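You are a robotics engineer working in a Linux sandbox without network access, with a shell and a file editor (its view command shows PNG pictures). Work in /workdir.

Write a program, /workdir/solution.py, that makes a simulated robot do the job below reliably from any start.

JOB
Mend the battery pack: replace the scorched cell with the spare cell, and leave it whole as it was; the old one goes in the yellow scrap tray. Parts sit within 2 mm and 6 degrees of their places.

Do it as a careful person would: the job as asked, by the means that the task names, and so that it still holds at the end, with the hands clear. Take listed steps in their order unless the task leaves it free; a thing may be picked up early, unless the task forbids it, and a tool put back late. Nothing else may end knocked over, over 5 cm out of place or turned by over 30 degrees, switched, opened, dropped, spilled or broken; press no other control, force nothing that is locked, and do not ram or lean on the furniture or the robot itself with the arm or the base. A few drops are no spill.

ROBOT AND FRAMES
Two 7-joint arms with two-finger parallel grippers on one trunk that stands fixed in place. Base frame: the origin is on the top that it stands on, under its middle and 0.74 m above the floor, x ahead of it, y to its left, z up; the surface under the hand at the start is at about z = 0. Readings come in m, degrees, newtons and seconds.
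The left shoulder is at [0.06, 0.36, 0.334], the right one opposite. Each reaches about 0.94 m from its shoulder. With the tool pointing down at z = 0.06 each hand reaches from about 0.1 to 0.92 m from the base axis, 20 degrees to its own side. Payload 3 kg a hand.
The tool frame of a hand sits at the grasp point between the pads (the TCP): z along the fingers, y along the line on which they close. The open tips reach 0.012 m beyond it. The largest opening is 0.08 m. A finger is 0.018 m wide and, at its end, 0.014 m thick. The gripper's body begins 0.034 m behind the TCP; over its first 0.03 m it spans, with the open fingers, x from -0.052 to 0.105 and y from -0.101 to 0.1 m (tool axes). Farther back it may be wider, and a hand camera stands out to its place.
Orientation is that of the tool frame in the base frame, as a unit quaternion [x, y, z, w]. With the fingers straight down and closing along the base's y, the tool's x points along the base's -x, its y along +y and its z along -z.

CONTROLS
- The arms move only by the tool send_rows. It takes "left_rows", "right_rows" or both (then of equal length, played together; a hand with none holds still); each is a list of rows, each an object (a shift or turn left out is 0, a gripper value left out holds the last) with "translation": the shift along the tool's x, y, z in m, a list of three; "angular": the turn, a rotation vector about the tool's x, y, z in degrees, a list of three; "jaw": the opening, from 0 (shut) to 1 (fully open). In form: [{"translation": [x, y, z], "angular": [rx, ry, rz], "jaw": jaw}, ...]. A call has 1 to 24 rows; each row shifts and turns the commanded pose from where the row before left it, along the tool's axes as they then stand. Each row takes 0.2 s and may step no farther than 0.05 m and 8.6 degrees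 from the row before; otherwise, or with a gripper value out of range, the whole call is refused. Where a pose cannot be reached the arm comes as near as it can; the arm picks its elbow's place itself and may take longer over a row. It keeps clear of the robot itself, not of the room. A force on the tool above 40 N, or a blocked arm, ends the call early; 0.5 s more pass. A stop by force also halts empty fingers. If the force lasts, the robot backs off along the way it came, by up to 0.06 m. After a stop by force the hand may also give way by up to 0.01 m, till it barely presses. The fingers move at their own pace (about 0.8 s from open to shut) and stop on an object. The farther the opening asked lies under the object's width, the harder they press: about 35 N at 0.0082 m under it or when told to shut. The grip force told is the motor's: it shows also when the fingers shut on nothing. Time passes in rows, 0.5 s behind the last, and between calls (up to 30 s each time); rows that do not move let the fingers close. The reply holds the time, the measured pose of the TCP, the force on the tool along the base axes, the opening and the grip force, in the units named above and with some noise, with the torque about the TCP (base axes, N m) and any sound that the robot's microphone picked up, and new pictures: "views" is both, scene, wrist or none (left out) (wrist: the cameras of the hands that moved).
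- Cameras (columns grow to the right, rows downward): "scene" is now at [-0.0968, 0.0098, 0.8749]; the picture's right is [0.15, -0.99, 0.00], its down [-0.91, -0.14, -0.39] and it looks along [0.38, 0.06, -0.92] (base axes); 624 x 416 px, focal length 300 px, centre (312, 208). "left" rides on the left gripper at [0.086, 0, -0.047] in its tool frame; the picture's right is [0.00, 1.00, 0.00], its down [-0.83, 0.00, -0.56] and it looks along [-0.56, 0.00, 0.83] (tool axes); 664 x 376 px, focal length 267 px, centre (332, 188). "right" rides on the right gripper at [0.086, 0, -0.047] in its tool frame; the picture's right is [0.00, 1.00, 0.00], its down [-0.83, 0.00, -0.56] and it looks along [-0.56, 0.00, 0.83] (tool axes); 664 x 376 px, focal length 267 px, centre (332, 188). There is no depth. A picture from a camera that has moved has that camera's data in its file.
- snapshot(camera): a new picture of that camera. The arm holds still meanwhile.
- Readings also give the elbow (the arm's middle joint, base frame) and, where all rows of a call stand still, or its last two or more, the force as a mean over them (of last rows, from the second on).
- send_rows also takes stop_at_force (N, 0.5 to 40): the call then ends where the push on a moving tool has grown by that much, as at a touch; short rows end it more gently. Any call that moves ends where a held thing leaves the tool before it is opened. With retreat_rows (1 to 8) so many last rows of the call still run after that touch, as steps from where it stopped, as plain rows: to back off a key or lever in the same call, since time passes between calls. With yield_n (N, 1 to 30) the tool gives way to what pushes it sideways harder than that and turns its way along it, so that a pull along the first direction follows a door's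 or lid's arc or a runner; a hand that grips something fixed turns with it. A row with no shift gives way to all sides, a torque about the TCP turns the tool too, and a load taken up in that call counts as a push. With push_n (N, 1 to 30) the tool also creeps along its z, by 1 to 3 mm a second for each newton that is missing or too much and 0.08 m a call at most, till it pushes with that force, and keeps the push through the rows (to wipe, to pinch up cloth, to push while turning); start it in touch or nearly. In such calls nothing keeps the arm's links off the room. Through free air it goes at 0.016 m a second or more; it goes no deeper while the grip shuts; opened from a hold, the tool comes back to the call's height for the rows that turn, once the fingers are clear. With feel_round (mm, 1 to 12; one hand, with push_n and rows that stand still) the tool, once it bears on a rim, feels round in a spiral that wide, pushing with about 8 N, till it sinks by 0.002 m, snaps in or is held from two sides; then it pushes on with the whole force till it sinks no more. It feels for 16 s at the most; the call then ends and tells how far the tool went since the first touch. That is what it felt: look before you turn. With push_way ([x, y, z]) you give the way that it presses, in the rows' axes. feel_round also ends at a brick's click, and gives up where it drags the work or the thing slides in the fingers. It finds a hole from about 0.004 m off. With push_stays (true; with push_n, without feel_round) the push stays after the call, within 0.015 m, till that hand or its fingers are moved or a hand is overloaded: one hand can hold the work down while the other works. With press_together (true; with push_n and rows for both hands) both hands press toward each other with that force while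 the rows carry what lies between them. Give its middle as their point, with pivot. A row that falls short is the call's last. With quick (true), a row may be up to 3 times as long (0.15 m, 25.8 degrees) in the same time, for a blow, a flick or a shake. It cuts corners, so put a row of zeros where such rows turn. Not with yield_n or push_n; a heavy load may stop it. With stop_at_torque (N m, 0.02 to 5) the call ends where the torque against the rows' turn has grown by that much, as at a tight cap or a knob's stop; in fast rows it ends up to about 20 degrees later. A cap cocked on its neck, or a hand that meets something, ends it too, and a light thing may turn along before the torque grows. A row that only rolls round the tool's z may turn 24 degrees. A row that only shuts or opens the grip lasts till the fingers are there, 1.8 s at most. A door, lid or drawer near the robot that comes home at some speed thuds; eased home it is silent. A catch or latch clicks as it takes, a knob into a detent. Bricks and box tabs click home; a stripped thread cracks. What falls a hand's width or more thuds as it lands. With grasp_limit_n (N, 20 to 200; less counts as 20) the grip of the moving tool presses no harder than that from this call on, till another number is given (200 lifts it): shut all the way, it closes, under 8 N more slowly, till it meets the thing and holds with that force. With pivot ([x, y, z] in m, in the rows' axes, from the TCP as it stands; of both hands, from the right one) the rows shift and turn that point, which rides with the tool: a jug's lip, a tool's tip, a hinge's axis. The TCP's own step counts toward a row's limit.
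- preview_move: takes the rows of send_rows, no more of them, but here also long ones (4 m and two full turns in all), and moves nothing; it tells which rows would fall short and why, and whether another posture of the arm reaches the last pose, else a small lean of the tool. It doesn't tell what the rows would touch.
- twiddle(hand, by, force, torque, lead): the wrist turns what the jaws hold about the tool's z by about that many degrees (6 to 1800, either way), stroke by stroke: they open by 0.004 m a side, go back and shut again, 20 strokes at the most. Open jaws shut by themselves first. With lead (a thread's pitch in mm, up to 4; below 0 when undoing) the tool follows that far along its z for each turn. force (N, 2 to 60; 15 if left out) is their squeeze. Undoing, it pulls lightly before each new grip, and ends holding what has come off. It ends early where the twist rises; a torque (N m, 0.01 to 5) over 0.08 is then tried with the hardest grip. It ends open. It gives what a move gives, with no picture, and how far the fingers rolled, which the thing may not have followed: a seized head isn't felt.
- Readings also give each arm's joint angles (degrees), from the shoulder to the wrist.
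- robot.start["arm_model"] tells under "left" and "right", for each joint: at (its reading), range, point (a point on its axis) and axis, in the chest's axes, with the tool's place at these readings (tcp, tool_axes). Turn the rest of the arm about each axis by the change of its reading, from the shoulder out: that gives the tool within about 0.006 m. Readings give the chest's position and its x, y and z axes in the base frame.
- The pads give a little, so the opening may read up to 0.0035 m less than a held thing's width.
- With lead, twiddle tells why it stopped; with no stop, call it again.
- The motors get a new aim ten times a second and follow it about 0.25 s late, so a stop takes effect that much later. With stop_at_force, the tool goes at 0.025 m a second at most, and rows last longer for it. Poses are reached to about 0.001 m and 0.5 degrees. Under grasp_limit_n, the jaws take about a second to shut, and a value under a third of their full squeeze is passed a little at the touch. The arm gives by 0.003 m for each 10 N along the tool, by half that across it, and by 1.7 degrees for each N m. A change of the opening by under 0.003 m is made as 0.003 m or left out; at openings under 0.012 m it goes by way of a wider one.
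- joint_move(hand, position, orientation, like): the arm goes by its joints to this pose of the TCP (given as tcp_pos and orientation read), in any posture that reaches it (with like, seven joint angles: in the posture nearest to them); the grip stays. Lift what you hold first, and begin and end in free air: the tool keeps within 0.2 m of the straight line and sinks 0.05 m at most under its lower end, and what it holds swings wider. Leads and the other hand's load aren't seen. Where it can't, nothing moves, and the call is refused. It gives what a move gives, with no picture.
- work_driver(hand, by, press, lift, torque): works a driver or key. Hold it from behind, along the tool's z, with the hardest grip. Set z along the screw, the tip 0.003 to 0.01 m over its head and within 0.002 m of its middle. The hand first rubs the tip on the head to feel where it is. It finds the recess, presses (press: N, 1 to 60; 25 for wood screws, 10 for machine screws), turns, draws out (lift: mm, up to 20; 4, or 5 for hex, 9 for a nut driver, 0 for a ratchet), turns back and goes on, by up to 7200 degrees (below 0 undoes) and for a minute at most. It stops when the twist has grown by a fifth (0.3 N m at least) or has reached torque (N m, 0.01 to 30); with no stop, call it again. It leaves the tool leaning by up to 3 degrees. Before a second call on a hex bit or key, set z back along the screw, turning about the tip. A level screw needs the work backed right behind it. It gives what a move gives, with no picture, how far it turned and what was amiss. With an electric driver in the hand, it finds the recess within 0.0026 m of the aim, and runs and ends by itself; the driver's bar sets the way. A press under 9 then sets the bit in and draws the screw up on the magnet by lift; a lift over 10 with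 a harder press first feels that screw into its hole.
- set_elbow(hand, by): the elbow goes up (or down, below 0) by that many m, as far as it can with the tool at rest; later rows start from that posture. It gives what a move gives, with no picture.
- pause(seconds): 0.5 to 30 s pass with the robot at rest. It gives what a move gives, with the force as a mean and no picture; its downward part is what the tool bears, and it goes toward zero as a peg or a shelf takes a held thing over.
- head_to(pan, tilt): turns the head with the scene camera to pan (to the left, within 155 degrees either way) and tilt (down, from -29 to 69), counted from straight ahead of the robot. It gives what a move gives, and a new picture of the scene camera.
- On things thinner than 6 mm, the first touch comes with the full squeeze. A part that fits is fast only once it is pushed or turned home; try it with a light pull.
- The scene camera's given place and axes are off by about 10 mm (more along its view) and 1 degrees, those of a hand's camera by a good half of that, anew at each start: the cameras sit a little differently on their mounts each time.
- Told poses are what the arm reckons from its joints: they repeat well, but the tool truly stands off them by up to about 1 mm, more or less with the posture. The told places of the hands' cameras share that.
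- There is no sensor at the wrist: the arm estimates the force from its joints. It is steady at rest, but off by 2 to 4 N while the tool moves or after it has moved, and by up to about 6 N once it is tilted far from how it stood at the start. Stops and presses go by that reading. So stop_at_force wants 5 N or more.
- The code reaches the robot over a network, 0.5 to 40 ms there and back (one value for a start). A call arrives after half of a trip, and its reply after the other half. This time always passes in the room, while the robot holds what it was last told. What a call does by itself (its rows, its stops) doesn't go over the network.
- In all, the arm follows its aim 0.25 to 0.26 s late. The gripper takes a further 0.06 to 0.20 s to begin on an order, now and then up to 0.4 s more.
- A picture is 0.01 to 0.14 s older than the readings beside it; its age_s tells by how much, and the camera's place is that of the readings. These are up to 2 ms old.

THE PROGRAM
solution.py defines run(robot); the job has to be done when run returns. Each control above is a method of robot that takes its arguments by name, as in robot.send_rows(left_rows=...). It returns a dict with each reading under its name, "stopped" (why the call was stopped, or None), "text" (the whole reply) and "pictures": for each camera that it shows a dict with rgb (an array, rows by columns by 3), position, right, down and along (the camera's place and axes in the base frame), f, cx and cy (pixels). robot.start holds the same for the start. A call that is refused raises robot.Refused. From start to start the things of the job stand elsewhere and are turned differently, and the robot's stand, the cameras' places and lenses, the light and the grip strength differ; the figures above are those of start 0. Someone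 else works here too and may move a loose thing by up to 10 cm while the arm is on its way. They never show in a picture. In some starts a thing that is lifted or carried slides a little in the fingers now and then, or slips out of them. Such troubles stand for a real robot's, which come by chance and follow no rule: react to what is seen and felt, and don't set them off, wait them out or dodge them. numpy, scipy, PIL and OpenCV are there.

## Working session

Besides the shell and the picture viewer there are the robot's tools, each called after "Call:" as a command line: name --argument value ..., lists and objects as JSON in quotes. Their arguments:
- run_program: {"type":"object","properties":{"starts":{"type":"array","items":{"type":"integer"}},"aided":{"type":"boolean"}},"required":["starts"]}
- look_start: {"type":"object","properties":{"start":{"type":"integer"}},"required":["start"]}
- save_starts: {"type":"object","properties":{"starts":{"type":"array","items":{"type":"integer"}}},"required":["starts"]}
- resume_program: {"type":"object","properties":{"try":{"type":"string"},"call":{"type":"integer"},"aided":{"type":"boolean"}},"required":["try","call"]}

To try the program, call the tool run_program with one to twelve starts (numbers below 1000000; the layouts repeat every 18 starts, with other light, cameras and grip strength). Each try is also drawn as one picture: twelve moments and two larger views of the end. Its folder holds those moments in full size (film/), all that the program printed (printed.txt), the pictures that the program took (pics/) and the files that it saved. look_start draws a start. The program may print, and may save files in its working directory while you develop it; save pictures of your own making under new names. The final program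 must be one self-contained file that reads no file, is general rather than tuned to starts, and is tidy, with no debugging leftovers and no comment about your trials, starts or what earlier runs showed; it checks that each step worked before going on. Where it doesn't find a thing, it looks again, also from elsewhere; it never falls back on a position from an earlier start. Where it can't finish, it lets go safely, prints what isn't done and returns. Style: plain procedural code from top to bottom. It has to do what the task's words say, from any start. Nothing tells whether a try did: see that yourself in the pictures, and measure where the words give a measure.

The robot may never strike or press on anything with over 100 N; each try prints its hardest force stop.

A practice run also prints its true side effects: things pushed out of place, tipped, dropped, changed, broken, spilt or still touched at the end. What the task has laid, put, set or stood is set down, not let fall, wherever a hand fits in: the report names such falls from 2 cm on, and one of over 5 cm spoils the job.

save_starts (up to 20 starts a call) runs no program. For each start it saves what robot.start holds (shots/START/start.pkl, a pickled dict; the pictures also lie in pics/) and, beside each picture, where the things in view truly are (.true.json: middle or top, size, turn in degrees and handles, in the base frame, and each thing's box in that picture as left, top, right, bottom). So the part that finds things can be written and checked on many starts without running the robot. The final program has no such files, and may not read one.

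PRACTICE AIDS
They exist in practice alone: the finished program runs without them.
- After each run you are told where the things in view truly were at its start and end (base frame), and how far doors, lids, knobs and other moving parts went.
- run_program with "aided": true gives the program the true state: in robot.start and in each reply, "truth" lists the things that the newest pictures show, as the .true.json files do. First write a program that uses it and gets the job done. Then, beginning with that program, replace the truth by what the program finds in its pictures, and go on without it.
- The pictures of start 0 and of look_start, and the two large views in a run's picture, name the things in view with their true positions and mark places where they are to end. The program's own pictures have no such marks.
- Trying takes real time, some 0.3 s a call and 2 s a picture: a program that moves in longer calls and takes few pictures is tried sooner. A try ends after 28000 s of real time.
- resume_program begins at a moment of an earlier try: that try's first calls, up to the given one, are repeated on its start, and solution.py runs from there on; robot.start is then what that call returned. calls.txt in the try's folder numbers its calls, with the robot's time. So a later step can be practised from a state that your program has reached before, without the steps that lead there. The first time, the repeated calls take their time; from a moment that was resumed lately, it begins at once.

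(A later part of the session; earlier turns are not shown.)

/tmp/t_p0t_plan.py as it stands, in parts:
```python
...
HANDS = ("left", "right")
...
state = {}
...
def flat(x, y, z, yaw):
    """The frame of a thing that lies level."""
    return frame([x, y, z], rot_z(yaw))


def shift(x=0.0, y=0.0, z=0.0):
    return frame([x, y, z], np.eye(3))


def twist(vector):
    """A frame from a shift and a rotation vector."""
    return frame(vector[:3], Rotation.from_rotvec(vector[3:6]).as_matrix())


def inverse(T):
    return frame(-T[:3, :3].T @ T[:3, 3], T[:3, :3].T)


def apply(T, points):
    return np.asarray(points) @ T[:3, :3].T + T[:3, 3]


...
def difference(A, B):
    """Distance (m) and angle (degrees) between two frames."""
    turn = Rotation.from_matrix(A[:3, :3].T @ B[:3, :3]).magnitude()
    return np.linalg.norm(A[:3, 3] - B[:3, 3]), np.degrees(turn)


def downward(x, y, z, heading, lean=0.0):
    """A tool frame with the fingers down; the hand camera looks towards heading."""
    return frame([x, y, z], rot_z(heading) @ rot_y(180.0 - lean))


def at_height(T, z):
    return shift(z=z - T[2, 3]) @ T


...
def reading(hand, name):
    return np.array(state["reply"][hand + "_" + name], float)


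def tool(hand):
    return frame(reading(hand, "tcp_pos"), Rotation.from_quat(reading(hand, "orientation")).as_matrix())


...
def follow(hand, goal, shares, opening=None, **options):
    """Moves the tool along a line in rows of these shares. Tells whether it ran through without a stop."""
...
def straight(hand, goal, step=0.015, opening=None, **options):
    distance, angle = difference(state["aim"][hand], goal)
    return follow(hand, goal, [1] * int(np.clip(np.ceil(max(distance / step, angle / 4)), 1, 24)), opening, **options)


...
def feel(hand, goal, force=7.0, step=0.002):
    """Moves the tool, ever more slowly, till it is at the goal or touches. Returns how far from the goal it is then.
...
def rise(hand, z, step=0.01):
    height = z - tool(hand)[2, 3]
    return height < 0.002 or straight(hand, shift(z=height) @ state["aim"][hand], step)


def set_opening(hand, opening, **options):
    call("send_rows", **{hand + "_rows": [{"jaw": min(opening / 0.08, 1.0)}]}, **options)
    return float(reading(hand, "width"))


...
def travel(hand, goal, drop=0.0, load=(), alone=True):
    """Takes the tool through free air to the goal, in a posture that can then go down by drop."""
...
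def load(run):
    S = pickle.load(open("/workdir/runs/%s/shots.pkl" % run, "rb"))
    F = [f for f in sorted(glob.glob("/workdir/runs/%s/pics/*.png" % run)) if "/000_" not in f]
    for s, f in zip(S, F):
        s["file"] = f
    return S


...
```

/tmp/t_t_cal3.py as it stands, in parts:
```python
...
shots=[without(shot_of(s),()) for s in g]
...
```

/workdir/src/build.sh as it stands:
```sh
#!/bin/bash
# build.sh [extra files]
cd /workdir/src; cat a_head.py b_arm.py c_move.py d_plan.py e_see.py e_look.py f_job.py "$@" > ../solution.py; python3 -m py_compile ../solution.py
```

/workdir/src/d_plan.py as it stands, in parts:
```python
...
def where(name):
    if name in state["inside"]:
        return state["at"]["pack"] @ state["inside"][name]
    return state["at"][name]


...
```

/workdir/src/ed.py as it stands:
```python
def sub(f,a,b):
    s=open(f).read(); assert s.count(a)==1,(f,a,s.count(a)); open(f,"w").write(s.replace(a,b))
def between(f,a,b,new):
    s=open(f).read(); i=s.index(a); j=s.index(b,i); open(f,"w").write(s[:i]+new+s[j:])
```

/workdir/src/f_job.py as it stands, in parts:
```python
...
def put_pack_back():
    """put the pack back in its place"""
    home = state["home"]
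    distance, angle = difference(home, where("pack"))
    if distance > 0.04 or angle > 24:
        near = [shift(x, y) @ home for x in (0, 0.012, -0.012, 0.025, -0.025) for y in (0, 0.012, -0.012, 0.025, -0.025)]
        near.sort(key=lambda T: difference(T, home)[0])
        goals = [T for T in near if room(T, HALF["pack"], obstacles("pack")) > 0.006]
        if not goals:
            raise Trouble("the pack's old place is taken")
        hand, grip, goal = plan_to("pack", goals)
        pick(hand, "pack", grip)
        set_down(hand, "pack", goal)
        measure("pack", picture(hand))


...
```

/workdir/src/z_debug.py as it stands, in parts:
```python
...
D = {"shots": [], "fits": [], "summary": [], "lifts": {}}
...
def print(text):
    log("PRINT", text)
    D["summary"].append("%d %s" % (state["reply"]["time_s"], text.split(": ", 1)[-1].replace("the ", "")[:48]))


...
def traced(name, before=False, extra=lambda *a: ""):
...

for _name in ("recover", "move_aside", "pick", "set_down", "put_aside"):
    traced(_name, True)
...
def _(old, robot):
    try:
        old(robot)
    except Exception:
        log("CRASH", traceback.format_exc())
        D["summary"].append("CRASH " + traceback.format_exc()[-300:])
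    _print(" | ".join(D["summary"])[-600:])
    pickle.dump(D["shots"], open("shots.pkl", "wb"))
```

```bash
cd /workdir/src; python3 - <<'EOF'
from ed import *
sub("f_job.py",'''        near = [shift(x, y) @ home for x in (0, 0.012, -0.012, 0.025, -0.025) for y in (0, 0.012, -0.012, 0.025, -0.025)]
        near.sort(key=lambda T: difference(T, home)[0])
''','''        steps = (0, 0.012, -0.012, 0.025, -0.025)
        near = [home @ flat(x, y, 0, turn) for x in steps for y in steps for turn in (0, 10, -10, 20, -20)]
        near.sort(key=lambda T: np.dot(difference(T, home), (1, 0.001)))
''')
sub("z_debug.py",'''for _name in ("recover", "move_aside", "pick", "set_down", "put_aside"):''','''traced("plan_slide")
for _name in ("recover", "move_aside", "pick", "set_down", "put_aside"):''')
sub("z_debug.py",'''    D["summary"].append("%d %s" % (state["reply"]["time_s"], text.split(": ", 1)[-1].replace("the ", "")[:48]))''','''    text = text.split(": ", 1)[-1].replace("the ", "")
    text = "slip" if "left tool" in text else text[:48]
    if not D["summary"] or not D["summary"][-1].endswith(text):
        D["summary"].append("%d %s" % (state["reply"]["time_s"], text))''')
sub("z_debug.py","[-600:])","[-900:])")
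EOF
./build.sh z_debug.py z_drop.py
```

```text
(no output)
```

Call:
run_program --starts '[90,91,92,93,94,96,97,98]' --aided true

```text
start 90: the program ran to its end; ended at 673 s after 472 calls; force stops 1, the hardest at 40 N; side effects: none; picture: runs/034_start90/film.png
truly, at the start (base frame, m): battery pack shell middle [0.283, 0.005, 0.016], turned -53.0 degrees; spare cell middle [0.214, -0.267, 0.009], turned 174.0 degrees; pack cover middle [0.283, 0.005, 0.02], turned -53.0 degrees; scrap top [0.285, 0.25, 0.004], turned -52.0 degrees; leaflet middle [0.532, 0.058, 0.133], turned -91.0 degrees; yellow scrap tray middle [0.285, 0.25, 0.013], turned -52.0 degrees; spare cell rest middle [0.278, -0.165, 0.003], turned -90.0 degrees
truly, at the end (base frame, m): battery pack shell middle [0.266, -0.011, 0.016], turned -53.0 degrees; pack cover middle [0.266, -0.011, 0.02], turned -53.0 degrees; scorched cell middle [0.285, 0.249, 0.013], turned -53.0 degrees; scrap top [0.285, 0.25, 0.004], turned -52.0 degrees
117 DROP board near | 117 board is not in left hand. | 160 board is not in right hand. | 199 board is not in left hand. | 245 board is not in right hand. | 282 board is not in left hand. | 325 board is not in right hand. | 367 board is not in left hand. | 412 board is not in right hand. | 488 DROP scorched lift | 489 scorched is not in right hand. | 592 board is not in left hand. | 669 The pack is mended.

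start 91: the program ran to its end; ended at 644 s after 403 calls; force stops 0; side effects: none; picture: runs/034_start91/film.png
truly, at the start (base frame, m): battery pack shell middle [0.266, -0.022, 0.016], turned -131.0 degrees; spare cell middle [0.227, -0.298, 0.009], turned -157.0 degrees; pack cover middle [0.266, -0.022, 0.02], turned -131.0 degrees; scrap top [0.223, 0.217, 0.004], turned -106.0 degrees; leaflet middle [0.51, -0.051, 0.133], turned -95.0 degrees; spare cell rest middle [0.278, -0.215, 0.003], turned -90.0 degrees; yellow scrap tray middle [0.223, 0.217, 0.013], turned -106.0 degrees
truly, at the end (base frame, m): battery pack shell middle [0.305, -0.056, 0.016], turned -131.0 degrees; spare cell middle [0.227, -0.298, 0.009], turned -157.0 degrees; lithium cell middle [0.258, -0.11, 0.012], turned -131.0 degrees; protection board middle [0.305, -0.056, 0.025], turned -131.0 degrees; pack cover middle [0.302, -0.033, 0.024], turned -131.0 degrees; scrap top [0.223, 0.217, 0.004], turned -106.0 degrees
97 cover slid | 103 DROP cover near | 103 cover is not in right hand. | 152 cover is not where it was. | 638 take cover off; take board off; put scorched cel

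start 92: the program ran to its end; ended at 859 s after 654 calls; force stops 0; side effects: none; picture: runs/034_start92/film.png
truly, at the start (base frame, m): battery pack shell middle [0.246, 0.094, 0.016], turned -128.0 degrees; spare cell middle [0.228, -0.081, 0.009], turned -92.0 degrees; pack cover middle [0.246, 0.094, 0.02], turned -128.0 degrees; scrap top [0.238, 0.299, 0.004], turned -78.0 degrees; leaflet middle [0.516, 0.156, 0.133], turned -80.0 degrees; yellow scrap tray middle [0.238, 0.299, 0.013], turned -78.0 degrees; spare cell rest middle [0.278, -0.115, 0.003], turned -90.0 degrees
truly, at the end (base frame, m): battery pack shell middle [0.255, 0.094, 0.016], turned -135.0 degrees; spare cell middle [0.228, -0.081, 0.009], turned -92.0 degrees; pack cover middle [0.255, 0.094, 0.02], turned -135.0 degrees; scrap top [0.238, 0.299, 0.004], turned -78.0 degrees
95 DROP cover lift | 96 slip | 142 cover does not come off. | 844 take cover off; take board off; put scorched cel

start 93: the program ran to its end; ended at 407 s after 272 calls; force stops 0; side effects: none; picture: runs/034_start93/film.png
truly, at the start (base frame, m): battery pack shell middle [0.18, 0.144, 0.016], turned -82.0 degrees; spare cell middle [0.197, -0.076, 0.009], turned 177.0 degrees; pack cover middle [0.18, 0.144, 0.02], turned -82.0 degrees; scrap top [0.346, 0.118, 0.004], turned -163.0 degrees; leaflet middle [0.586, 0.096, 0.133], turned -104.0 degrees; yellow scrap tray middle [0.346, 0.118, 0.013], turned -163.0 degrees; spare cell rest middle [0.278, -0.115, 0.003], turned -90.0 degrees
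truly, at the end (base frame, m): battery pack shell middle [0.193, 0.133, 0.016], turned -82.0 degrees; lithium cell middle [0.183, 0.205, 0.012], turned -82.0 degrees; spare cell middle [0.194, 0.134, 0.012], turned -82.0 degrees; protection board middle [0.193, 0.133, 0.025], turned -82.0 degrees; pack cover middle [0.193, 0.133, 0.02], turned -82.0 degrees; scorched cell middle [0.351, 0.12, 0.013], turned -164.0 degrees; scrap top [0.345, 0.118, 0.004], turned -163.0 degrees
74 pack is not in right hand. | 163 DROP cover lift | 164 cover is not in right hand. | 305 DROP board lift | 306 board is not in left hand. | 403 The pack is mended.

start 94: the program ran to its end; ended at 447 s after 266 calls; force stops 0; side effects: none; picture: runs/034_start94/film.png
truly, at the start (base frame, m): battery pack shell middle [0.278, 0.081, 0.016], turned -96.0 degrees; spare cell middle [0.165, -0.091, 0.009], turned 15.0 degrees; pack cover middle [0.278, 0.081, 0.02], turned -96.0 degrees; scrap top [0.209, 0.307, 0.004], turned -97.0 degrees; leaflet middle [0.514, 0.077, 0.133], turned -93.0 degrees; spare cell rest middle [0.278, -0.115, 0.003], turned -90.0 degrees; yellow scrap tray middle [0.209, 0.307, 0.013], turned -97.0 degrees
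truly, at the end (base frame, m): battery pack shell middle [0.278, 0.08, 0.016], turned -95.0 degrees; pack cover middle [0.278, 0.08, 0.02], turned -95.0 degrees; scorched cell middle [0.208, 0.286, 0.013], turned -156.0 degrees; scrap top [0.209, 0.307, 0.004], turned -97.0 degrees
254 DROP spare near | 254 spare is not in left hand. | 388 DROP cover lift | 389 cover is not in left hand. | 443 The pack is mended.

start 96: the program ran to its end; ended at 455 s after 286 calls; force stops 0; side effects: none; picture: runs/034_start96/film.png
truly, at the start (base frame, m): battery pack shell middle [0.284, -0.033, 0.016], turned -123.0 degrees; spare cell middle [0.218, -0.346, 0.009], turned -172.0 degrees; pack cover middle [0.284, -0.033, 0.02], turned -123.0 degrees; scrap top [0.349, 0.178, 0.004], turned -90.0 degrees; leaflet middle [0.583, -0.075, 0.133], turned -87.0 degrees; yellow scrap tray middle [0.349, 0.178, 0.013], turned -90.0 degrees; spare cell rest middle [0.191, -0.236, 0.003], turned -72.0 degrees
truly, at the end (base frame, m): battery pack shell middle [0.222, 0.015, 0.016], turned -122.0 degrees; lithium cell middle [0.26, 0.077, 0.012], turned -122.0 degrees; spare cell middle [0.218, -0.346, 0.009], turned -172.0 degrees; lithium cell middle [0.184, -0.045, 0.012], turned -122.0 degrees; protection board middle [0.221, 0.015, 0.025], turned -122.0 degrees; pack cover middle [0.242, -0.016, 0.015], turned -120.0 degrees; scorched cell middle [0.222, 0.016, 0.012], turned -122.0 degrees; scrap top [0.35, 0.18, 0.004], turned -91.0 degrees
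98 DROP cover near | 98 cover is not in right hand. | 131 cover is not where it was. | 230 right hand met something over cover. | 246 cover is not where it was. | 282 right hand met something over cover. | 304 left hand met something over cover. | 329 right hand met something over cover. | 348 cover is not where it was. | 367 right hand met something over cover. | 388 left hand met something over cover. | 413 right hand met something over cover. | 431 cover is not where it was. | 449 right hand met something over cover. | 449 take cover off; take board off; put scorched cel

start 97: the program ran to its end; ended at 489 s after 315 calls; force stops 0; side effects: none; picture: runs/034_start97/film.png
truly, at the start (base frame, m): battery pack shell middle [0.356, 0.074, 0.016], turned -100.0 degrees; spare cell middle [0.358, -0.133, 0.009], turned -23.0 degrees; pack cover middle [0.356, 0.074, 0.02], turned -100.0 degrees; scrap top [0.234, 0.138, 0.004], turned -119.0 degrees; leaflet middle [0.573, -0.062, 0.133], turned -100.0 degrees; yellow scrap tray middle [0.234, 0.138, 0.013], turned -119.0 degrees; spare cell rest middle [0.278, -0.215, 0.003], turned -90.0 degrees
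truly, at the end (base frame, m): battery pack shell middle [0.367, 0.072, 0.016], turned -100.0 degrees; pack cover middle [0.367, 0.072, 0.02], turned -100.0 degrees; scorched cell middle [0.231, 0.137, 0.013], turned -118.0 degrees; scrap top [0.234, 0.138, 0.004], turned -119.0 degrees
93 DROP cover near | 93 cover is not in left hand. | 147 left hand does not reach its place. | 196 cover unseen | 207 cover unseen | 265 DROP scorched near | 265 scorched is not in right hand. | 485 The pack is mended.

start 98: the program ran to its end; ended at 385 s after 256 calls; force stops 0; side effects: none; picture: runs/034_start98/film.png
truly, at the start (base frame, m): battery pack shell middle [0.292, 0.027, 0.016], turned -93.0 degrees; spare cell middle [0.142, 0.034, 0.009], turned 176.0 degrees; pack cover middle [0.292, 0.027, 0.02], turned -93.0 degrees; scrap top [0.386, 0.305, 0.004], turned -52.0 degrees; leaflet middle [0.582, -0.013, 0.133], turned -92.0 degrees; yellow scrap tray middle [0.386, 0.305, 0.013], turned -52.0 degrees; spare cell rest middle [0.278, -0.165, 0.003], turned -90.0 degrees
truly, at the end (base frame, m): battery pack shell middle [0.287, 0.024, 0.016], turned -94.0 degrees; lithium cell middle [0.292, 0.096, 0.012], turned -94.0 degrees; spare cell middle [0.287, 0.023, 0.012], turned -94.0 degrees; lithium cell middle [0.282, -0.048, 0.012], turned -94.0 degrees; protection board middle [0.287, 0.024, 0.025], turned -95.0 degrees; pack cover middle [0.287, 0.024, 0.02], turned -94.0 degrees; scorched cell middle [0.382, 0.304, 0.013], turned -53.0 degrees; scrap top [0.386, 0.305, 0.004], turned -52.0 degrees
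116 DROP board lift | 117 board is not in right hand. | 235 DROP spare near | 235 spare is not in right hand. | 379 The pack is mended.
```

```bash
cd /workdir/runs; echo "=== 92"; awk -F'[][]' '($2>84 && $2<145)' 034_start92/log.txt | grep -v find_leaflet | cut -c1-230;  echo "=== 93"; awk -F'[][]' '($2>68 && $2<80)||($2>150 && $2<200)' 034_start93/log.txt | grep -v find_leaflet | cut -c1-230
```

```text
=== 92
[  91.9] DROPS {('cover', 'out'): np.str_('lift'), ('board', 'in'): np.str_('near')}
[  95.2] DROP cover lift (0.2456 0.0926 0.0272 -128.3) rel (-0.0003 -0.0002 0.0272 0.2)
[  96.0]    >> send_rows heard: snap
[  96.0]    >> send_rows stopped in row 2 (left hand): the held thing left the tool
[  96.0] PRINT While about to take the cover off: the cover could not be lifted (stopped in row 2 (left hand): the held thing left the tool; the commanded pose is now the measured one).
[  96.0] recover
[ 107.1] see #16 right survey : pack s0.68 r0.99 (0.2388 0.0972 0.0000 -129.6)  err [1.3 -1.8 -0.5 | 0.0 0.0 0.4] tilt 0  
[ 107.1] see #16 right survey : spare s0.71 r0.91 (0.2253 -0.0809 0.0000 -92.2)  err [0.0 -2.7 0.0 | 0.0 0.0 -0.2] tilt 0  
[ 107.1] see #16 right survey : tray s0.76 (0.2350 0.3000 0.0000 -79.0)    
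[ 107.1] survey -> <> 
[ 111.1] see #17 right hover : pack s0.56 r0.96 r0.96 (0.2406 0.0963 0.0000 -129.7) d [-0.4 1.9 0.0 | 0.0 0.0 -0.1] err [0.8 0.1 -0.5 | 0.0 0.0 0.3] tilt 0  
[ 112.8] see #18 right take_hold : pack s0.24 r0.14 r0.82 (0.2407 0.0963 0.0000 -129.7) d [-0.1 0.1 0.0 | 0.0 0.0 0.1] err [0.7 0.2 -0.5 | 0.0 0.0 0.3] tilt 0  
[ 116.6] feel right (0.1641 0.0039 0.0220 50.3) 8.0000 0.0030 -> 0.0000 [ 1.8  0.2 -1.2]
[ 118.2] take_hold right pack (0.1200 0.0000 0.0220 -180.0) -> None 0.0335 43.0 N at (0.1639 0.0042 0.0225 50.1)
[ 123.0] see #19 left hover : pack s0.47 r0.94 (0.2412 0.0950 0.0000 -130.5) d [0.7 1.2 0.0 | 0.0 0.0 -0.8] err [1.4 1.5 -0.5 | 0.0 0.0 -0.5] tilt 0  
[ 124.2] see #20 left take_hold : pack s0.41 r0.96 (0.2413 0.0949 0.0000 -130.5) d [-0.1 0.1 0.0 | 0.0 0.0 -0.0] err [1.4 1.6 -0.5 | 0.0 0.0 -0.5] tilt 0  
[ 127.7] feel left (0.2413 0.0949 0.0250 -130.5) 8.0000 0.0030 -> 0.0000 [2.2 0.4 0.2]
[ 129.4] take_hold left pack (0.0000 0.0000 0.0250 0.0) 0.0650 False -> None 0.0335 42.5 N at (0.2413 0.0953 0.0249 -130.6)
[ 142.5] PRINT While about to take the cover off: the cover does not come off.
[ 142.5] recover
=== 93
[  69.0] see #13 right take_hold : pack s0.38 r0.77 r0.77 (0.1792 0.1432 0.0000 -81.7) d [0.5 -0.3 0.0 | 0.0 0.0 -0.0] err [0.6 -0.9 -0.5 | 0.0 0.0 0.3] tilt 0  
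[  73.0] feel right (0.1792 0.1432 0.0225 -101.7) 8.0000 0.0030 -> 0.0000 [-1.4  1.7  0.4]
[  74.6] PRINT While about to take the cover off: the pack is not in the right hand.
[  74.6] recover
[ 150.6] take_hold right pack (-0.0220 0.0000 0.0250 -180.0) 0.0650 False -> None 0.0337 31.8 N at (0.3478 -0.0572 0.0245 92.0)
[ 153.6]    >> send_rows heard: pop
[ 163.4] DROP cover lift (0.3486 -0.0792 0.0331 -87.7) rel (-0.0002 0.0000 0.0331 0.1)
[ 164.3] PRINT While about to take the cover off: the cover is not in the right hand.
[ 164.3] recover
[ 172.3] see #23 right survey : pack s0.14 r0.46 (0.3478 -0.0801 0.0000 -88.0)  err [0.0 -1.2 -0.5 | 0.0 0.0 -0.0] tilt 0  
[ 172.3] see #23 right survey : cover s0.29 r0.08 (0.0814 0.2994 -0.0000 -127.3)  err [-388.5 -254.2 -9.5 | -0.0 0.0 -39.3] tilt 0  NOT FOUND
[ 172.3] see #23 right survey : spare s0.69 r0.97 (0.1953 -0.0842 0.0000 177.1)  err [1.7 -0.7 0.0 | 0.0 0.0 0.1] tilt 55  
[ 172.3] see #23 right survey : tray s0.58 (0.3450 0.1175 0.0000 -164.6)  err [0.1 0.5 -0.5 | 0.0 0.0 -1.6] tilt 0  
[ 179.5] see #24 left survey : cover s0.29 r0.08 (0.0769 -0.2843 -0.0001 -53.0)  err [194.7 -279.0 -9.6 | -0.0 0.0 35.0] tilt 0  NOT FOUND
[ 182.4] see #25 left survey : cover s0.30 r0.14 (0.2656 -0.0854 0.0001 -90.3)  err [2.5 -83.5 -9.4 | 0.0 0.0 -2.3] tilt 0  NOT FOUND
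[ 187.2] see #26 right survey : cover s0.32 r0.16 (0.5601 -0.1102 -0.0001 -13.9)  err [37.6 209.9 -9.6 | -0.0 0.0 74.1] tilt 0  NOT FOUND
[ 187.2] survey -> <cover> 
[ 192.1] find_astray #27 cover True s0.61 r0.74 r0.72 s0.61 r0.72 r0.72 s0.51 r0.72 r0.72 s0.41 r1.00 r1.00 s0.27 r0.70 r0.70 (0.3477 -0.0793 0.0104 -88.2) err [-0.8 -1.3 0.9 | -0.2 0.4 -0.2] tilt 0
[ 192.1] move_aside cover
[ 192.1] pick left cover (0.0000 0.0000 0.0170 0.0)
```

```bash
cd /workdir/runs; echo "=== 91"; awk -F'[][]' '($2>84 && $2<160)' 034_start91/log.txt | grep -v find_leaflet | cut -c1-230;  echo "=== 96"; awk -F'[][]' '($2>95 && $2<135)||($2>210 && $2<250)' 034_start96/log.txt | grep -v find_leaflet | cut -c1-230;  echo "=== 90"; awk -F'[][]' '($2>115 && $2<165)||($2>415 && $2<470)' 034_start90/log.txt | grep -v find_leaflet | cut -c1-230
```

```text
=== 91
[  87.5]    >> send_rows heard: pop
[  96.0] DROPS {('cover', 'out'): np.str_('near'), ('board', 'out'): np.str_('near')}
[  97.7] held #16 right lift : cover r0.00 r0.00 r0.36 r0.80 d [0.4 0.4 -14.8 | 0.0 -0.1 -0.0] err [-0.7 0.7 0.1 | 0.1 -0.2 -0.5] tilt 0 SLID 
[  99.0] held #17 right lift : cover r0.80 d [0.1 0.0 -0.1 | 0.0 0.0 -0.0] err [-1.0 1.0 -0.2 | 0.1 -0.1 -0.5] tilt 0  
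[  99.0] put_aside right
[  99.0] set_down right cover (0.3700 0.3200 0.0000 -111.5)
[ 103.0] DROP cover near (0.2738 -0.0045 0.0397 -131.5) rel (-0.0169 -0.0071 0.0397 -0.1)
[ 103.0] PRINT While about to take the cover off: the cover is not in the right hand.
[ 103.0] recover
[ 110.4] see #18 right survey : pack s0.12 r0.00 (0.4950 -0.2900 0.0000 148.8)  err [52.7 347.9 -0.5 | 0.0 0.0 -80.2] tilt 0  NOT FOUND
[ 110.4] see #18 right survey : cover s0.32 r0.10 (0.0880 0.2958 -0.0002 -130.4)  err [-106.4 -327.0 -12.7 | -0.0 -0.0 0.6] tilt 52  NOT FOUND
[ 110.4] see #18 right survey : spare s0.80 r0.95 (0.2263 -0.2976 0.0000 -157.7)  err [0.5 -0.7 0.0 | 0.0 0.0 -0.7] tilt 0  
[ 110.4] see #18 right survey : tray s0.67 (0.2225 0.2150 0.0000 -105.4)  err [2.1 0.1 -0.5 | 0.0 0.0 0.6] tilt 0  
[ 118.4] see #19 left survey : pack s0.12 r0.48 (0.2656 -0.0207 0.0000 -131.3)  err [-0.1 -1.9 -0.5 | 0.0 0.0 -0.3] tilt 0  
[ 118.4] see #19 left survey : cover s0.29 r0.15 (0.2667 -0.1896 -0.0001 -90.8)  err [142.7 126.4 -12.6 | 0.0 -0.0 40.2] tilt 52  NOT FOUND
[ 122.1] see #20 left survey : cover s0.29 r0.15 (0.2766 -0.1774 0.0001 -90.5)  err [127.1 125.8 -12.4 | 0.0 -0.0 40.5] tilt 52  NOT FOUND
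[ 126.6] see #21 right survey : cover s0.26 r0.46 (0.2656 0.0032 0.0000 -131.3)  err [-2.0 -1.0 -12.5 | 0.0 0.0 -0.3] tilt 52  
[ 126.6] survey -> <> 
[ 126.6] move_aside cover
[ 126.6] plan_slide cover pack -> None 
[ 126.6] plan_slide pack cover -> <pack left (0.1210 0.0000 0.0200 0.0) (0.2844 -0.0372 0.0000 -131.3)> 
[ 132.0] see #22 left hover : pack s0.14 r0.77 r0.77 (0.2665 -0.0206 0.0000 -131.1) d [-0.6 0.6 0.0 | 0.0 0.0 0.2] err [-0.7 -1.3 -0.5 | 0.0 0.0 -0.1] tilt 0  
[ 134.6] see #23 left take_hold : pack s0.14 r0.61 r0.63 (0.2662 -0.0212 0.0000 -131.1) d [0.6 0.1 0.0 | 0.0 0.0 0.0] err [-0.1 -1.1 -0.5 | 0.0 0.0 -0.1] tilt 0  
[ 139.5] feel left (0.1867 -0.1124 0.0200 -131.1) 8.0000 0.0030 -> 0.0000 [-1.3  0.7  0.2]
[ 141.2] take_hold left pack (0.1210 0.0000 0.0200 0.0) -> None 0.0336 35.9 N at (0.1861 -0.1127 0.0198 -131.2)
[ 146.7] pick right cover (0.0000 0.0000 0.0185 -180.0)
[ 152.2] see #24 right hover : cover s0.22 r0.38 r0.10 (0.2638 0.0035 0.0002 -131.5) d [1.0 -1.6 0.2 | 0.0 0.0 -0.2] err [-0.6 -26.0 -12.3 | 0.0 0.0 -0.5] tilt 53  NOT FOUND
[ 152.2] PRINT While about to take the cover off: the cover is not where it was.
[ 152.2] recover
[ 157.5] see #25 right survey : pack s0.12 r0.00 (0.4950 -0.2875 0.0000 149.0)  err [50.5 322.2 -0.5 | 0.0 0.0 -80.0] tilt 0  NOT FOUND
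[ 157.5] see #25 right survey : cover s0.32 r0.07 (0.0920 0.3076 -0.0000 -129.7)  err [-117.4 -355.1 -12.5 | -0.0 -0.0 1.3] tilt 53  NOT FOUND
[ 157.5] see #25 right survey : spare s0.80 r0.94 (0.2266 -0.2982 0.0000 -158.0)  err [0.5 -0.0 0.0 | 0.0 0.0 -1.0] tilt 0  
[ 157.5] see #25 right survey : tray s0.66 (0.2225 0.2150 0.0000 -105.4)  err [2.1 0.1 -0.5 | 0.0 0.0 0.6] tilt 0  
=== 96
[  98.4] DROP cover near (0.3053 -0.0633 0.0399 -122.3) rel (0.0158 0.0338 0.0399 -0.0)
[  98.4] PRINT While about to take the cover off: the cover is not in the right hand.
[  98.4] recover
[ 105.8] see #17 right survey : pack s0.41 r0.83 (0.2844 -0.0306 0.0000 -122.4)  err [-2.2 -0.9 -0.5 | 0.0 0.0 0.6] tilt 0  
[ 105.8] see #17 right survey : cover s0.40 r0.99 (0.3060 -0.0631 0.0000 -120.7)  err [-2.7 0.7 -3.5 | 0.0 0.0 0.3] tilt 15  
[ 105.8] see #17 right survey : spare s0.79 r1.00 (0.2196 -0.3427 0.0000 -172.2)  err [-2.1 -3.1 0.0 | 0.0 0.0 -0.2] tilt 137  
[ 105.8] see #17 right survey : tray s0.66 (0.3475 0.1825 0.0000 -90.0)  err [-4.5 -1.5 -0.5 | 0.0 0.0 0.0] tilt 0  
[ 105.8] survey -> <> 
[ 105.8] move_aside cover
[ 105.8] plan_slide cover pack -> None 
[ 105.8] plan_slide pack cover -> <pack left (-0.1210 0.0000 0.0200 0.0) (0.2633 -0.0172 0.0000 -122.4)> 
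[ 113.8] see #18 left hover : pack s0.35 r0.86 r0.86 (0.2837 -0.0332 0.0000 -122.5) d [2.6 0.8 0.0 | 0.0 0.0 -0.1] err [0.4 -0.1 -0.5 | 0.0 0.0 0.5] tilt 0  
[ 116.5] see #19 left take_hold : pack s0.18 r0.79 r0.78 (0.2835 -0.0327 0.0000 -122.6) d [-0.3 -0.4 0.0 | 0.0 0.0 -0.1] err [0.0 -0.6 -0.5 | 0.0 0.0 0.4] tilt 0  
[ 121.4] feel left (0.3487 0.0692 0.0200 -122.6) 8.0000 0.0030 -> 0.0000 [-0.1 -1.   0.3]
[ 123.0] take_hold left pack (-0.1210 0.0000 0.0200 0.0) -> None 0.0337 40.4 N at (0.3489 0.0693 0.0195 -122.9)
[ 128.8] pick left cover (0.0000 0.0000 0.0170 0.0)
[ 131.0] see #20 left hover : cover s0.42 r0.37 r0.09 (0.3111 -0.0624 0.0000 -120.5) d [-3.2 4.0 0.0 | -0.0 -0.0 0.2] err [-2.1 31.5 -3.5 | -0.0 -0.0 0.5] tilt 15  NOT FOUND
[ 131.0] PRINT While about to take the cover off: the cover is not where it was.
[ 131.0] recover
[ 210.7] see #28 left hover : cover s0.35 r0.34 r0.12 (0.2514 -0.0618 -0.0000 -120.2) d [32.9 3.9 -0.0 | -0.0 0.0 0.1] err [35.0 31.1 -3.5 | -0.0 0.0 -0.2] tilt 14  NOT FOUND
[ 210.7] PRINT While about to take the cover off: the cover is not where it was.
[ 210.7] recover
[ 219.9] see #29 right survey : pack s0.42 r0.77 (0.2224 0.0176 0.0000 -121.7)  err [-2.4 -1.1 -0.5 | 0.0 0.0 0.3] tilt 0  
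[ 219.9] see #29 right survey : cover s0.44 r1.00 (0.2446 -0.0147 0.0000 -120.2)  err [-2.4 1.6 -3.5 | 0.0 0.0 -0.2] tilt 14  
[ 219.9] see #29 right survey : spare s0.79 r1.00 (0.2198 -0.3424 0.0000 -172.3)  err [-2.3 -3.3 0.0 | 0.0 0.0 -0.3] tilt 137  
[ 219.9] see #29 right survey : tray s0.66 (0.3500 0.1825 0.0000 -90.0)  err [-2.5 -0.0 -0.5 | 0.0 0.0 1.0] tilt 0  
[ 219.9] survey -> <> 
[ 219.9] move_aside cover
[ 219.9] plan_slide cover pack -> None 
[ 219.9] plan_slide pack cover -> None 
[ 219.9] plan_slide cover pack -> None 
[ 219.9] plan_slide pack cover -> None 
[ 219.9] plan_slide cover pack -> None 
[ 219.9] plan_slide pack cover -> None 
[ 219.9] plan_slide cover pack -> None 
[ 219.9] plan_slide pack cover -> None 
[ 219.9] plan_slide cover pack -> None 
[ 219.9] plan_slide pack cover -> None 
[ 219.9] pick right cover (0.0000 0.0000 0.0170 -180.0)
[ 225.1] see #30 right hover : cover s0.45 r0.51 r0.52 (0.2459 -0.0151 0.0000 -120.0) d [-0.4 1.3 0.0 | 0.0 0.0 0.1] err [-2.8 2.9 -3.5 | 0.0 0.0 -0.0] tilt 14  
[ 226.7] see #31 right take_hold : cover s0.35 r0.34 r0.35 (0.2466 -0.0146 -0.0012 -120.1) d [-0.8 0.3 -1.2 | -0.0 -0.0 -0.1] err [-3.5 3.2 -4.7 | -0.0 -0.0 -0.1] tilt 14  NOT FOUND
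[ 229.1]    >> send_rows stopped in row 5 (right hand): touch
[ 230.2]    >> send_rows stopped in row 3 (right hand): touch
[ 230.2] feel right (0.2459 -0.0151 0.0170 60.0) 8.0000 0.0030 -> 0.0237 [-1.5  0.   1.4]
[ 230.2] PRINT While about to take the cover off: the right hand met something over the cover.
[ 230.2] recover
[ 237.2] see #32 right survey : pack s0.41 r0.77 (0.2218 0.0171 0.0000 -121.7)  err [-1.7 -1.2 -0.5 | 0.0 0.0 0.3] tilt 0  
[ 237.2] see #32 right survey : cover s0.45 r1.00 (0.2442 -0.0149 0.0000 -120.1)  err [-2.0 1.4 -3.5 | 0.0 0.0 -0.1] tilt 15  
[ 237.2] see #32 right survey : spare s0.79 r0.99 (0.2197 -0.3427 0.0000 -172.3)  err [-2.1 -3.0 0.0 | 0.0 0.0 -0.3] tilt 137  
[ 237.2] see #32 right survey : tray s0.65 (0.3500 0.1825 0.0000 -90.0)  err [-2.5 -0.0 -0.5 | 0.0 0.0 1.0] tilt 0  
[ 237.2] survey -> <> 
[ 237.2] move_aside cover
[ 237.2] plan_slide cover pack -> None 
[ 237.2] plan_slide pack cover -> None 
[ 237.2] plan_slide cover pack -> None 
[ 237.2] plan_slide pack cover -> None 
[ 237.2] plan_slide cover pack -> None 
[ 237.2] plan_slide pack cover -> None 
[ 237.2] plan_slide cover pack -> None 
[ 237.2] plan_slide pack cover -> None 
[ 237.2] plan_slide cover pack -> None 
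[ 237.2] plan_slide pack cover -> None 
[ 237.2] pick right cover (0.0000 0.0000 0.0170 0.0)
[ 246.5] see #33 right hover : cover s0.49 r0.41 r0.44 (0.2430 -0.0201 -0.0021 -120.1) d [5.0 1.6 -2.1 | -0.0 -0.0 0.0] err [3.0 2.9 -5.6 | -0.0 -0.0 -0.1] tilt 15  NOT FOUND
[ 246.5] PRINT While about to take the cover off: the cover is not where it was.
[ 246.5] recover
=== 90
[ 117.7] DROP board near (0.2984 0.0226 0.0394 -52.6) rel (-0.0055 0.0213 0.0394 0.0)
[ 117.7] PRINT While about to take the board off: the board is not in the left hand.
[ 117.7] recover
[ 127.8] see #20 right survey : pack s0.40 r0.84 (0.2832 0.0079 0.0000 -52.6)  err [-2.0 0.5 -0.5 | 0.0 0.0 0.4] tilt 0  
[ 127.8] see #20 right survey : cover s0.64 r0.86 (0.1694 -0.0980 0.0000 -72.5)  err [-2.1 0.0 -0.5 | 0.0 0.0 0.5] tilt 0  
[ 127.8] see #20 right survey : board s0.18 r0.00 (0.3550 -0.0475 0.0000 -52.6)  err [90.8 1.7 -4.5 | 0.0 0.0 0.4] tilt 41  NOT FOUND
[ 127.8] see #20 right survey : spare s0.78 r0.98 (0.2144 -0.2650 0.0000 174.9)  err [-0.2 -2.0 0.0 | 0.0 0.0 0.9] tilt 0  
[ 127.8] see #20 right survey : tray s0.67 (0.2825 0.2525 0.0000 -52.7)    
[ 135.7] see #21 left survey : board s0.20 r0.00 (0.3250 0.2875 0.0000 -52.6)  err [-194.8 179.3 -4.5 | 0.0 0.0 0.4] tilt 41  NOT FOUND
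[ 138.6] see #22 left survey : board s0.30 r0.40 (0.2958 0.0217 -0.0000 -52.7)  err [-0.1 -3.9 -4.5 | -0.0 0.0 0.3] tilt 41  NOT FOUND
[ 143.1] see #23 right survey : board s0.18 r0.00 (0.3475 -0.0250 0.0000 -52.6)  err [68.3 9.2 -4.5 | 0.0 0.0 0.4] tilt 41  NOT FOUND
[ 143.1] survey -> <board> 
[ 148.1] find_astray #24 board False s0.35 r0.42 r0.42 s0.27 r0.44 r0.43 s0.21 r0.28 r0.30 s0.08 r0.29 r0.29 s0.03 r0.26 r0.26 (0.2964 0.0216 0.0053 -52.6) err [0.4 -3.5 0.8 | -0.1 0.0 0.4] tilt 41
[ 148.1] move_aside board
[ 148.1] pick right board (0.0000 0.0000 0.0132 0.0)
[ 159.7] feel right (0.2832 0.0079 0.0342 -52.6) 8.0000 0.0030 -> 0.0000 [ 1.3 -2.9  3.4]
[ 160.6] PRINT While about to take the board off: the board is not in the right hand.
[ 160.6] recover
[ 421.3] see #69 right survey : pack s0.42 r0.84 (0.2834 0.0077 0.0000 -52.6)  err [-1.8 0.6 -0.5 | 0.0 0.0 0.4] tilt 0  
[ 421.3] see #69 right survey : cover s0.66 r0.88 (0.1693 -0.0981 0.0000 -72.5)  err [-2.0 -0.1 -0.5 | 0.0 0.0 0.5] tilt 0  
[ 421.3] see #69 right survey : board s0.18 r0.00 (0.3550 -0.0500 0.0000 -52.6)  err [92.8 0.2 -4.5 | 0.0 0.0 0.4] tilt 41  NOT FOUND
[ 421.3] see #69 right survey : spare s0.78 r0.96 (0.2144 -0.2649 0.0000 174.6)  err [-0.2 -2.1 0.0 | 0.0 0.0 0.6] tilt 0  
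[ 421.3] see #69 right survey : tray s0.67 (0.2825 0.2525 0.0000 -52.7)    
[ 429.2] see #70 left survey : board s0.20 r0.00 (0.3250 0.2875 0.0000 -52.6)  err [-194.8 179.3 -4.5 | 0.0 0.0 0.4] tilt 41  NOT FOUND
[ 432.0] see #71 left survey : board s0.31 r0.45 (0.2957 0.0218 0.0000 -52.7)  err [-0.2 -4.0 -4.5 | 0.0 0.0 0.3] tilt 41  
[ 432.0] survey -> <> 
[ 432.0] move_aside board
[ 432.0] plan_slide board pack -> None 
[ 432.0] plan_slide pack board -> <pack right (-0.1210 0.0000 0.0200 0.0) (0.2635 -0.0074 0.0000 -52.6)> 
[ 439.4] see #72 right hover : pack s0.31 r0.77 r0.79 (0.2846 0.0073 0.0000 -52.6) d [1.1 0.7 0.0 | 0.0 0.0 -0.0] err [-0.6 1.3 -0.5 | 0.0 0.0 0.4] tilt 0  
[ 441.9] see #73 right take_hold : pack s0.17 r0.85 (0.2850 0.0072 0.0000 -52.5) d [0.2 0.2 0.0 | 0.0 0.0 0.1] err [-0.4 1.5 -0.5 | 0.0 0.0 0.5] tilt 0  
[ 446.3] feel right (0.2113 0.1032 0.0200 -52.5) 8.0000 0.0030 -> 0.0000 [ 1.3 -2.1  1.4]
[ 447.4] take_hold right pack (-0.1210 0.0000 0.0200 0.0) -> None 0.0336 37.0 N at (0.2110 0.1036 0.0194 -52.6)
[ 453.1] pick right board (0.0000 0.0000 0.0132 0.0)
[ 455.9] see #74 right hover : board s0.68 r0.95 r0.95 (0.2981 0.0234 0.0000 -52.5) d [0.2 2.9 0.0 | 0.0 0.0 0.2] err [0.3 1.2 -0.5 | 0.0 0.0 0.5] tilt 0  
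[ 457.6] see #75 right take_hold : board s0.64 r0.98 (0.2983 0.0234 0.0000 -52.5) d [0.1 0.1 0.0 | 0.0 0.0 0.0] err [0.4 1.3 -0.5 | 0.0 0.0 0.5] tilt 0  
[ 461.9] feel right (0.2983 0.0234 0.0132 -52.5) 8.0000 0.0030 -> 0.0000 [ 0.2 -1.   2.1]
[ 463.1] take_hold right board (0.0000 0.0000 0.0132 0.0) -> None 0.0147 37.3 N at (0.2979 0.0236 0.0130 -52.7)
[ 465.2] set_down right board (0.3100 0.0400 0.0000 -52.7)
[ 466.1] held #76 right carry_and_look : board r0.91 d [-0.1 0.5 -0.0 | -0.0 0.0 0.0] err [0.7 1.5 -0.1 | -0.0 0.0 0.5] tilt 0  
```

```bash
cd /workdir/runs; python3 - <<'EOF'
import glob,re
n=0
for f in sorted(glob.glob("0[23]*_start*/log.txt")):
    L=open(f).read().split("\n"); n+=1
    last=None;ev=[]
    for i,l in enumerate(L):
        m=re.match(r"\[\s*([\d.]+)\] (.*)",l)
        if not m: continue
        t,x=float(m[1]),m[2]
        if x.startswith("take_hold") or "gripped" in x or x.startswith("grasp"): last=(t,x.split()[2])
        if "DROP " in x: last=None
        if ("left the tool" in x and ">>" in x) or "SLID" in x:
            if last: ev.append("%s %s +%.1fs@%d %s"%("slid" if "SLID" in x else "SLIP",last[1],t-last[0],t,x.split()[1] if ">>" in x else x.split()[3]))
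        if "MOVED" in x: ev.append("moved "+x.split(":")[1].split()[0]+"@%d"%t)
    print(f.split("/")[0],"; ".join(ev))
EOF
```

```text
020_start66 
020_start67 moved spare@208; moved spare@211
020_start68 
020_start69 
020_start70 moved tray@235
020_start71 
020_start73 
020_start74 moved scorched@291
020_start75 
020_start76 
020_start77 
020_start78 
021_start67 
024_start66 moved cover@100
024_start67 
024_start68 
024_start70 
024_start73 
024_start74 
024_start75 
024_start76 moved scorched@282; moved board@377
025_start74 
026_start66 
026_start76 
026_start80 
026_start81 
026_start82 moved cover@260
026_start83 SLIP spare +2.2s@203 send_rows
026_start84 
026_start85 SLIP cover +1.8s@282 send_rows
031_start81 SLIP spare +2.4s@214 send_rows
031_start82 SLIP board +2.2s@243 send_rows
031_start83 SLIP pack +4.3s@78 joint_move; slid cover +2.3s@283 lift; SLIP cover +6.8s@288 joint_move
031_start85 moved board@250
031_start86 
031_start87 
031_start93 slid pack +2.3s@79 lift
031_start95 slid cover +2.1s@336 lift; SLIP cover +8.3s@342 send_rows
034_start90 
034_start91 slid pack +14.7s@97 lift
034_start92 
034_start93 
034_start94 
034_start96 
034_start97 
034_start98 
```

```bash
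cd /workdir/src; grep -n " 1\(2[6-9]\|3[01]\)\.\| 10[6-7]\." ../runs/034_start92/calls.txt; cat > x_re.py <<'EOF'

import pickle
def run(robot):
    state.clear()
    S = pickle.load(open("/workdir/runs/034_start92/shots.pkl", "rb"))
    state.update(S[20]["state"])
    state.update(robot=robot, reply=robot.start, chance=np.random.default_rng(0), margin=0.003)
    state["aim"] = {hand: tool(hand) for hand in HANDS}
    holder, puller = "right", "left"
    K = where("pack")
    def say(tag):
        R = K[:3, :3].T
        print(tag, "P", (R @ reading(puller, "force")).round(0), (R @ reading(puller, "ft_torque")).round(1), "H", (R @ reading(holder, "force")).round(0), (R @ reading(holder, "ft_torque")).round(1), state["latched"], state["reply"]["stopped"] or "")
    base, hb = state["aim"][puller], state["aim"][holder]
    def about(v, at=(0, 0, 0.008)):
        return K @ shift(*at) @ twist(np.array(v, float)) @ inverse(K @ shift(*at)) @ base
    follow(holder, shift(z=-0.006) @ hb, [1, 1, 1]); say("down")
    for tag, step, n in (("roll", (0, 0, 0.0005, np.radians(1.5), 0, 0), 4), ("axial", (0.002, 0, 0, 0, 0, 0), 4), ("-axial", (-0.002, 0, 0, 0, 0, 0), 4),
                         ("yaw", (0, 0, 0, 0, 0, np.radians(1.5)), 3), ("side", (0, 0.002, 0, 0, 0, 0), 3)):
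        for i in range(1, n + 1):
            follow(puller, about(np.array(step) * i), [1, 1]); say(tag + str(i))
            if not state["latched"]:
                return
        follow(puller, base, [1, 1])
EOF
./build.sh x_re.py
```

```text
70:70 107.1 s joint_move
71:71 107.1 s snapshot
87:87 127.7 s send_rows
88:88 129.4 s send_rows
89:89 130.5 s send_rows
90:90 131.4 s send_rows
```

Call:
resume_program --try "034_start92" --call 88

```text
start 92: the program ran to its end; ended at 152 s after 24 calls; force stops 0; side effects: pk shell is still touched; pk cover is still touched; picture: runs/035_start92/film.png
truly, at the start (base frame, m): battery pack shell middle [0.246, 0.094, 0.016], turned -128.0 degrees; spare cell middle [0.228, -0.081, 0.009], turned -92.0 degrees; pack cover middle [0.246, 0.094, 0.02], turned -128.0 degrees; scrap top [0.238, 0.299, 0.004], turned -78.0 degrees; leaflet middle [0.516, 0.156, 0.133], turned -80.0 degrees; yellow scrap tray middle [0.238, 0.299, 0.013], turned -78.0 degrees; spare cell rest middle [0.278, -0.115, 0.003], turned -90.0 degrees
truly, at the end (base frame, m): battery pack shell middle [0.243, 0.096, 0.016], turned -131.0 degrees; spare cell middle [0.228, -0.081, 0.009], turned -92.0 degrees; pack cover middle [0.243, 0.096, 0.02], turned -131.0 degrees; spare cell rest middle [0.278, -0.115, 0.003], turned -90.0 degrees; yellow scrap tray middle [0.238, 0.299, 0.013], turned -78.0 degrees; leaflet middle [0.516, 0.156, 0.133], turned -80.0 degrees
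down P [-2.  1.  0.] [-0.2 -0.2  0. ] H [ 3.  3. 16.] [-0.1 -0.4  0. ] True 
roll1 P [-2.  0.  1.] [-1.2 -0.1 -0. ] H [ 0.  2. 11.] [ 0.7 -0.5 -0. ] True 
roll2 P [-5.  1. -0.] [-1.3 -0.1  0. ] H [ 1.  1. 11.] [ 0.8 -0.3 -0. ] True 
roll3 P [-5.  1. -4.] [-0.4 -0.2 -0. ] H [ 3.  3. 18.] [-0.1  0.1  0. ] True 
roll4 P [-3.  0. -4.] [-0.9 -0.1  0. ] H [ 2.  2. 18.] [0.5 0.  0. ] True 
axial1 P [-8. -1.  1.] [ 0.1  0.1 -0.1] H [ 0.  5. 13.] [ 0.  -0.5 -0.1] True 
axial2 P [-14.   1.   2.] [-0.1  0.2 -0.2] H [ 2.  4. 22.] [ 0.1 -0.7  0.1] True 
axial3 P [-22.  -2.   1.] [ 0.2 -0.3 -0.2] H [ 4.  4. 12.] [-0.6  0.  -0.3] True 
axial4 P [-26.  -1.   3.] [-0.3  0.2 -0. ] H [ 6.  3. 13.] [ 0.1 -0.8 -0.1] True 
-axial1 P [ 7. -0.  1.] [-0.1  0.4  0.1] H [ 4.  2. 18.] [-0.1 -0.7  0. ] True 
-axial2 P [11.  2.  1.] [-0.2  0.5  0.1] H [ 0.  3. 17.] [ 0.  -0.5 -0. ] True 
-axial3 P [13.  1.  1.] [-0.1  0.3  0.1] H [-4.  1. 14.] [ 0.2 -0.4 -0.1] True 
-axial4 P [15. -0.  1.] [-0.2  0.2  0. ] H [-6.  2. 14.] [ 0.2 -0.2 -0.2] True 
yaw1 P [-9. -3.  2.] [-0.  -0.1 -0.6] H [-3.  2. 16.] [ 0.1 -0.3  0.3] True 
yaw2 P [-10.  -5.   3.] [-0.3 -0.1 -1. ] H [-4.  3. 11.] [ 0.3 -0.5  0.4] True 
yaw3 P [-6. -6.  3.] [-0.2  0.  -1.3] H [-2.  4. 14.] [ 0.1 -0.5  0.5] True 
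side1 P [-3. -2.  1.] [-0.  -0.1  0.1] H [-0.  2. 15.] [-0.1 -0.2 -0.4] True 
side2 P [ -6. -11.  12.] [ 0.3 -0.4 -0.2] H [-3.  2.  9.] [-0.4  0.1 -0.4] True 
side3 P [ -5. -11.   7.] [ 0.3 -0.3 -0.3] H [-0.  2. 10.] [-0.3 -0.1 -0.7] True
```

```bash
cd /workdir/src; python3 - <<'EOF'
s=open("x_re.py").read()
i=s.index('    follow(holder, shift(z=-0.006)')
s=s[:i]+'''    for dz in (0.006, 0.009, 0.011):
        follow(holder, shift(z=-dz) @ hb, [1, 1, 1]); say("down")
    print(tool(holder)[2, 3])
    for i in range(1, 7):
        follow(puller, shift(z=0.002 * i) @ base, [1, 1]); say("pull%d %.4f" % (i, tool(puller)[2, 3]))
        if not state["latched"]:
            return
    straight(puller, base, 0.003)
    straight(holder, hb, 0.003)
    set_opening(puller, 0.046)
    rise(puller, 0.06)
    G = K @ downward(0.107, 0, 0.024, 0)
    travel(puller, at_height(G, 0.06), 0.04, alone=False)
    feel(puller, G)
    set_opening(puller, 0.0); say("straddle")
    follow(holder, shift(z=-0.003) @ hb, [1, 1, 1]); say("down")
    print(apply(inverse(K), tool(holder)[:3, 3]), apply(inverse(K), tool(puller)[:3, 3]))
    base = state["aim"][puller]
    for i in range(1, 9):
        follow(puller, about((0, 0, 0, 0, np.radians(1.5 * i), 0), (0.108, 0, 0.022)), [1, 1]); say("pitch%d" % i)
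        if not state["latched"]:
            return
'''
s=s.replace('    K = where("pack")\n','    K = where("pack")\n    if apply(inverse(K), tool(holder)[:3, 3])[0] > 0:\n        K = K @ flat(0, 0, 0, 180)\n')
open("x_re2.py","w").write(s)
EOF
./build.sh x_re2.py
```

```text
(no output)
```

Call:
resume_program --try "034_start92" --call 88

```text
start 92: the program crashed; ended at 145 s after 13 calls; force stops 0; side effects: pk shell is still touched; picture: runs/036_start92/film.png
truly, at the start (base frame, m): battery pack shell middle [0.246, 0.094, 0.016], turned -128.0 degrees; spare cell middle [0.228, -0.081, 0.009], turned -92.0 degrees; pack cover middle [0.246, 0.094, 0.02], turned -128.0 degrees; scrap top [0.238, 0.299, 0.004], turned -78.0 degrees; leaflet middle [0.516, 0.156, 0.133], turned -80.0 degrees; yellow scrap tray middle [0.238, 0.299, 0.013], turned -78.0 degrees; spare cell rest middle [0.278, -0.115, 0.003], turned -90.0 degrees
truly, at the end (base frame, m): battery pack shell middle [0.241, 0.097, 0.017], turned -130.0 degrees; spare cell middle [0.228, -0.081, 0.009], turned -92.0 degrees; pack cover middle [0.241, 0.097, 0.021], turned -130.0 degrees; spare cell rest middle [0.278, -0.115, 0.003], turned -90.0 degrees; leaflet middle [0.516, 0.156, 0.133], turned -80.0 degrees
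down P [ 2. -1.  0.] [0.2 0.2 0. ] H [-3. -3. 16.] [0.1 0.4 0. ] True 
down P [ 3. -1.  0.] [0.2 0.2 0. ] H [-5. -4. 25.] [0.1 0.4 0. ] True 
down P [ 3. -1.  0.] [0.2 0.2 0.1] H [-5. -0. 30.] [ 0.1  0.4 -0.2] True 
0.0224
pull1 0.0254 P [ 4. -1. -4.] [0.2 0.  0. ] H [-5. -3. 30.] [ 0.1  0.2 -0.1] True 
pull2 0.0261 P [ 3. -0. -9.] [ 0.1 -0.2  0.1] H [-4. -4. 28.] [ 0.1 -0.  -0. ] True 
pull3 0.0271 P [  3.  -1. -13.] [ 0.2 -0.3  0.1] H [-6. -3. 30.] [ 0.  -0.3 -0. ] True 
pull4 0.0295 P [  1.  -0. -14.] [ 0.2 -0.4  0.1] H [-5. -3. 29.] [ 0.1 -0.3 -0.1] True 
pull5 0.0314 P [  2.  -1. -13.] [ 0.2 -0.4  0.1] H [-4. -3. 29.] [ 0.1 -0.3 -0. ] True 
pull6 0.0331 P [  2.  -1. -14.] [ 0.2 -0.3  0.2] H [-4. -3. 30.] [ 0.1 -0.4 -0. ] True 
Traceback (most recent call last):
  File "solution.py", line 1716, in run
    travel(puller, at_height(G, 0.06), 0.04, alone=False)
    ~~~~~~^^^^^^^^^^^^^^^^^^^^^^^^^^^^^^^^^^^^^^^^^^^^^^^
  File "solution.py", line 421, in travel
    raise Trouble("the %s hand cannot reach its next place" % hand)
<run_path>.Trouble: the left hand cannot reach its next place
```

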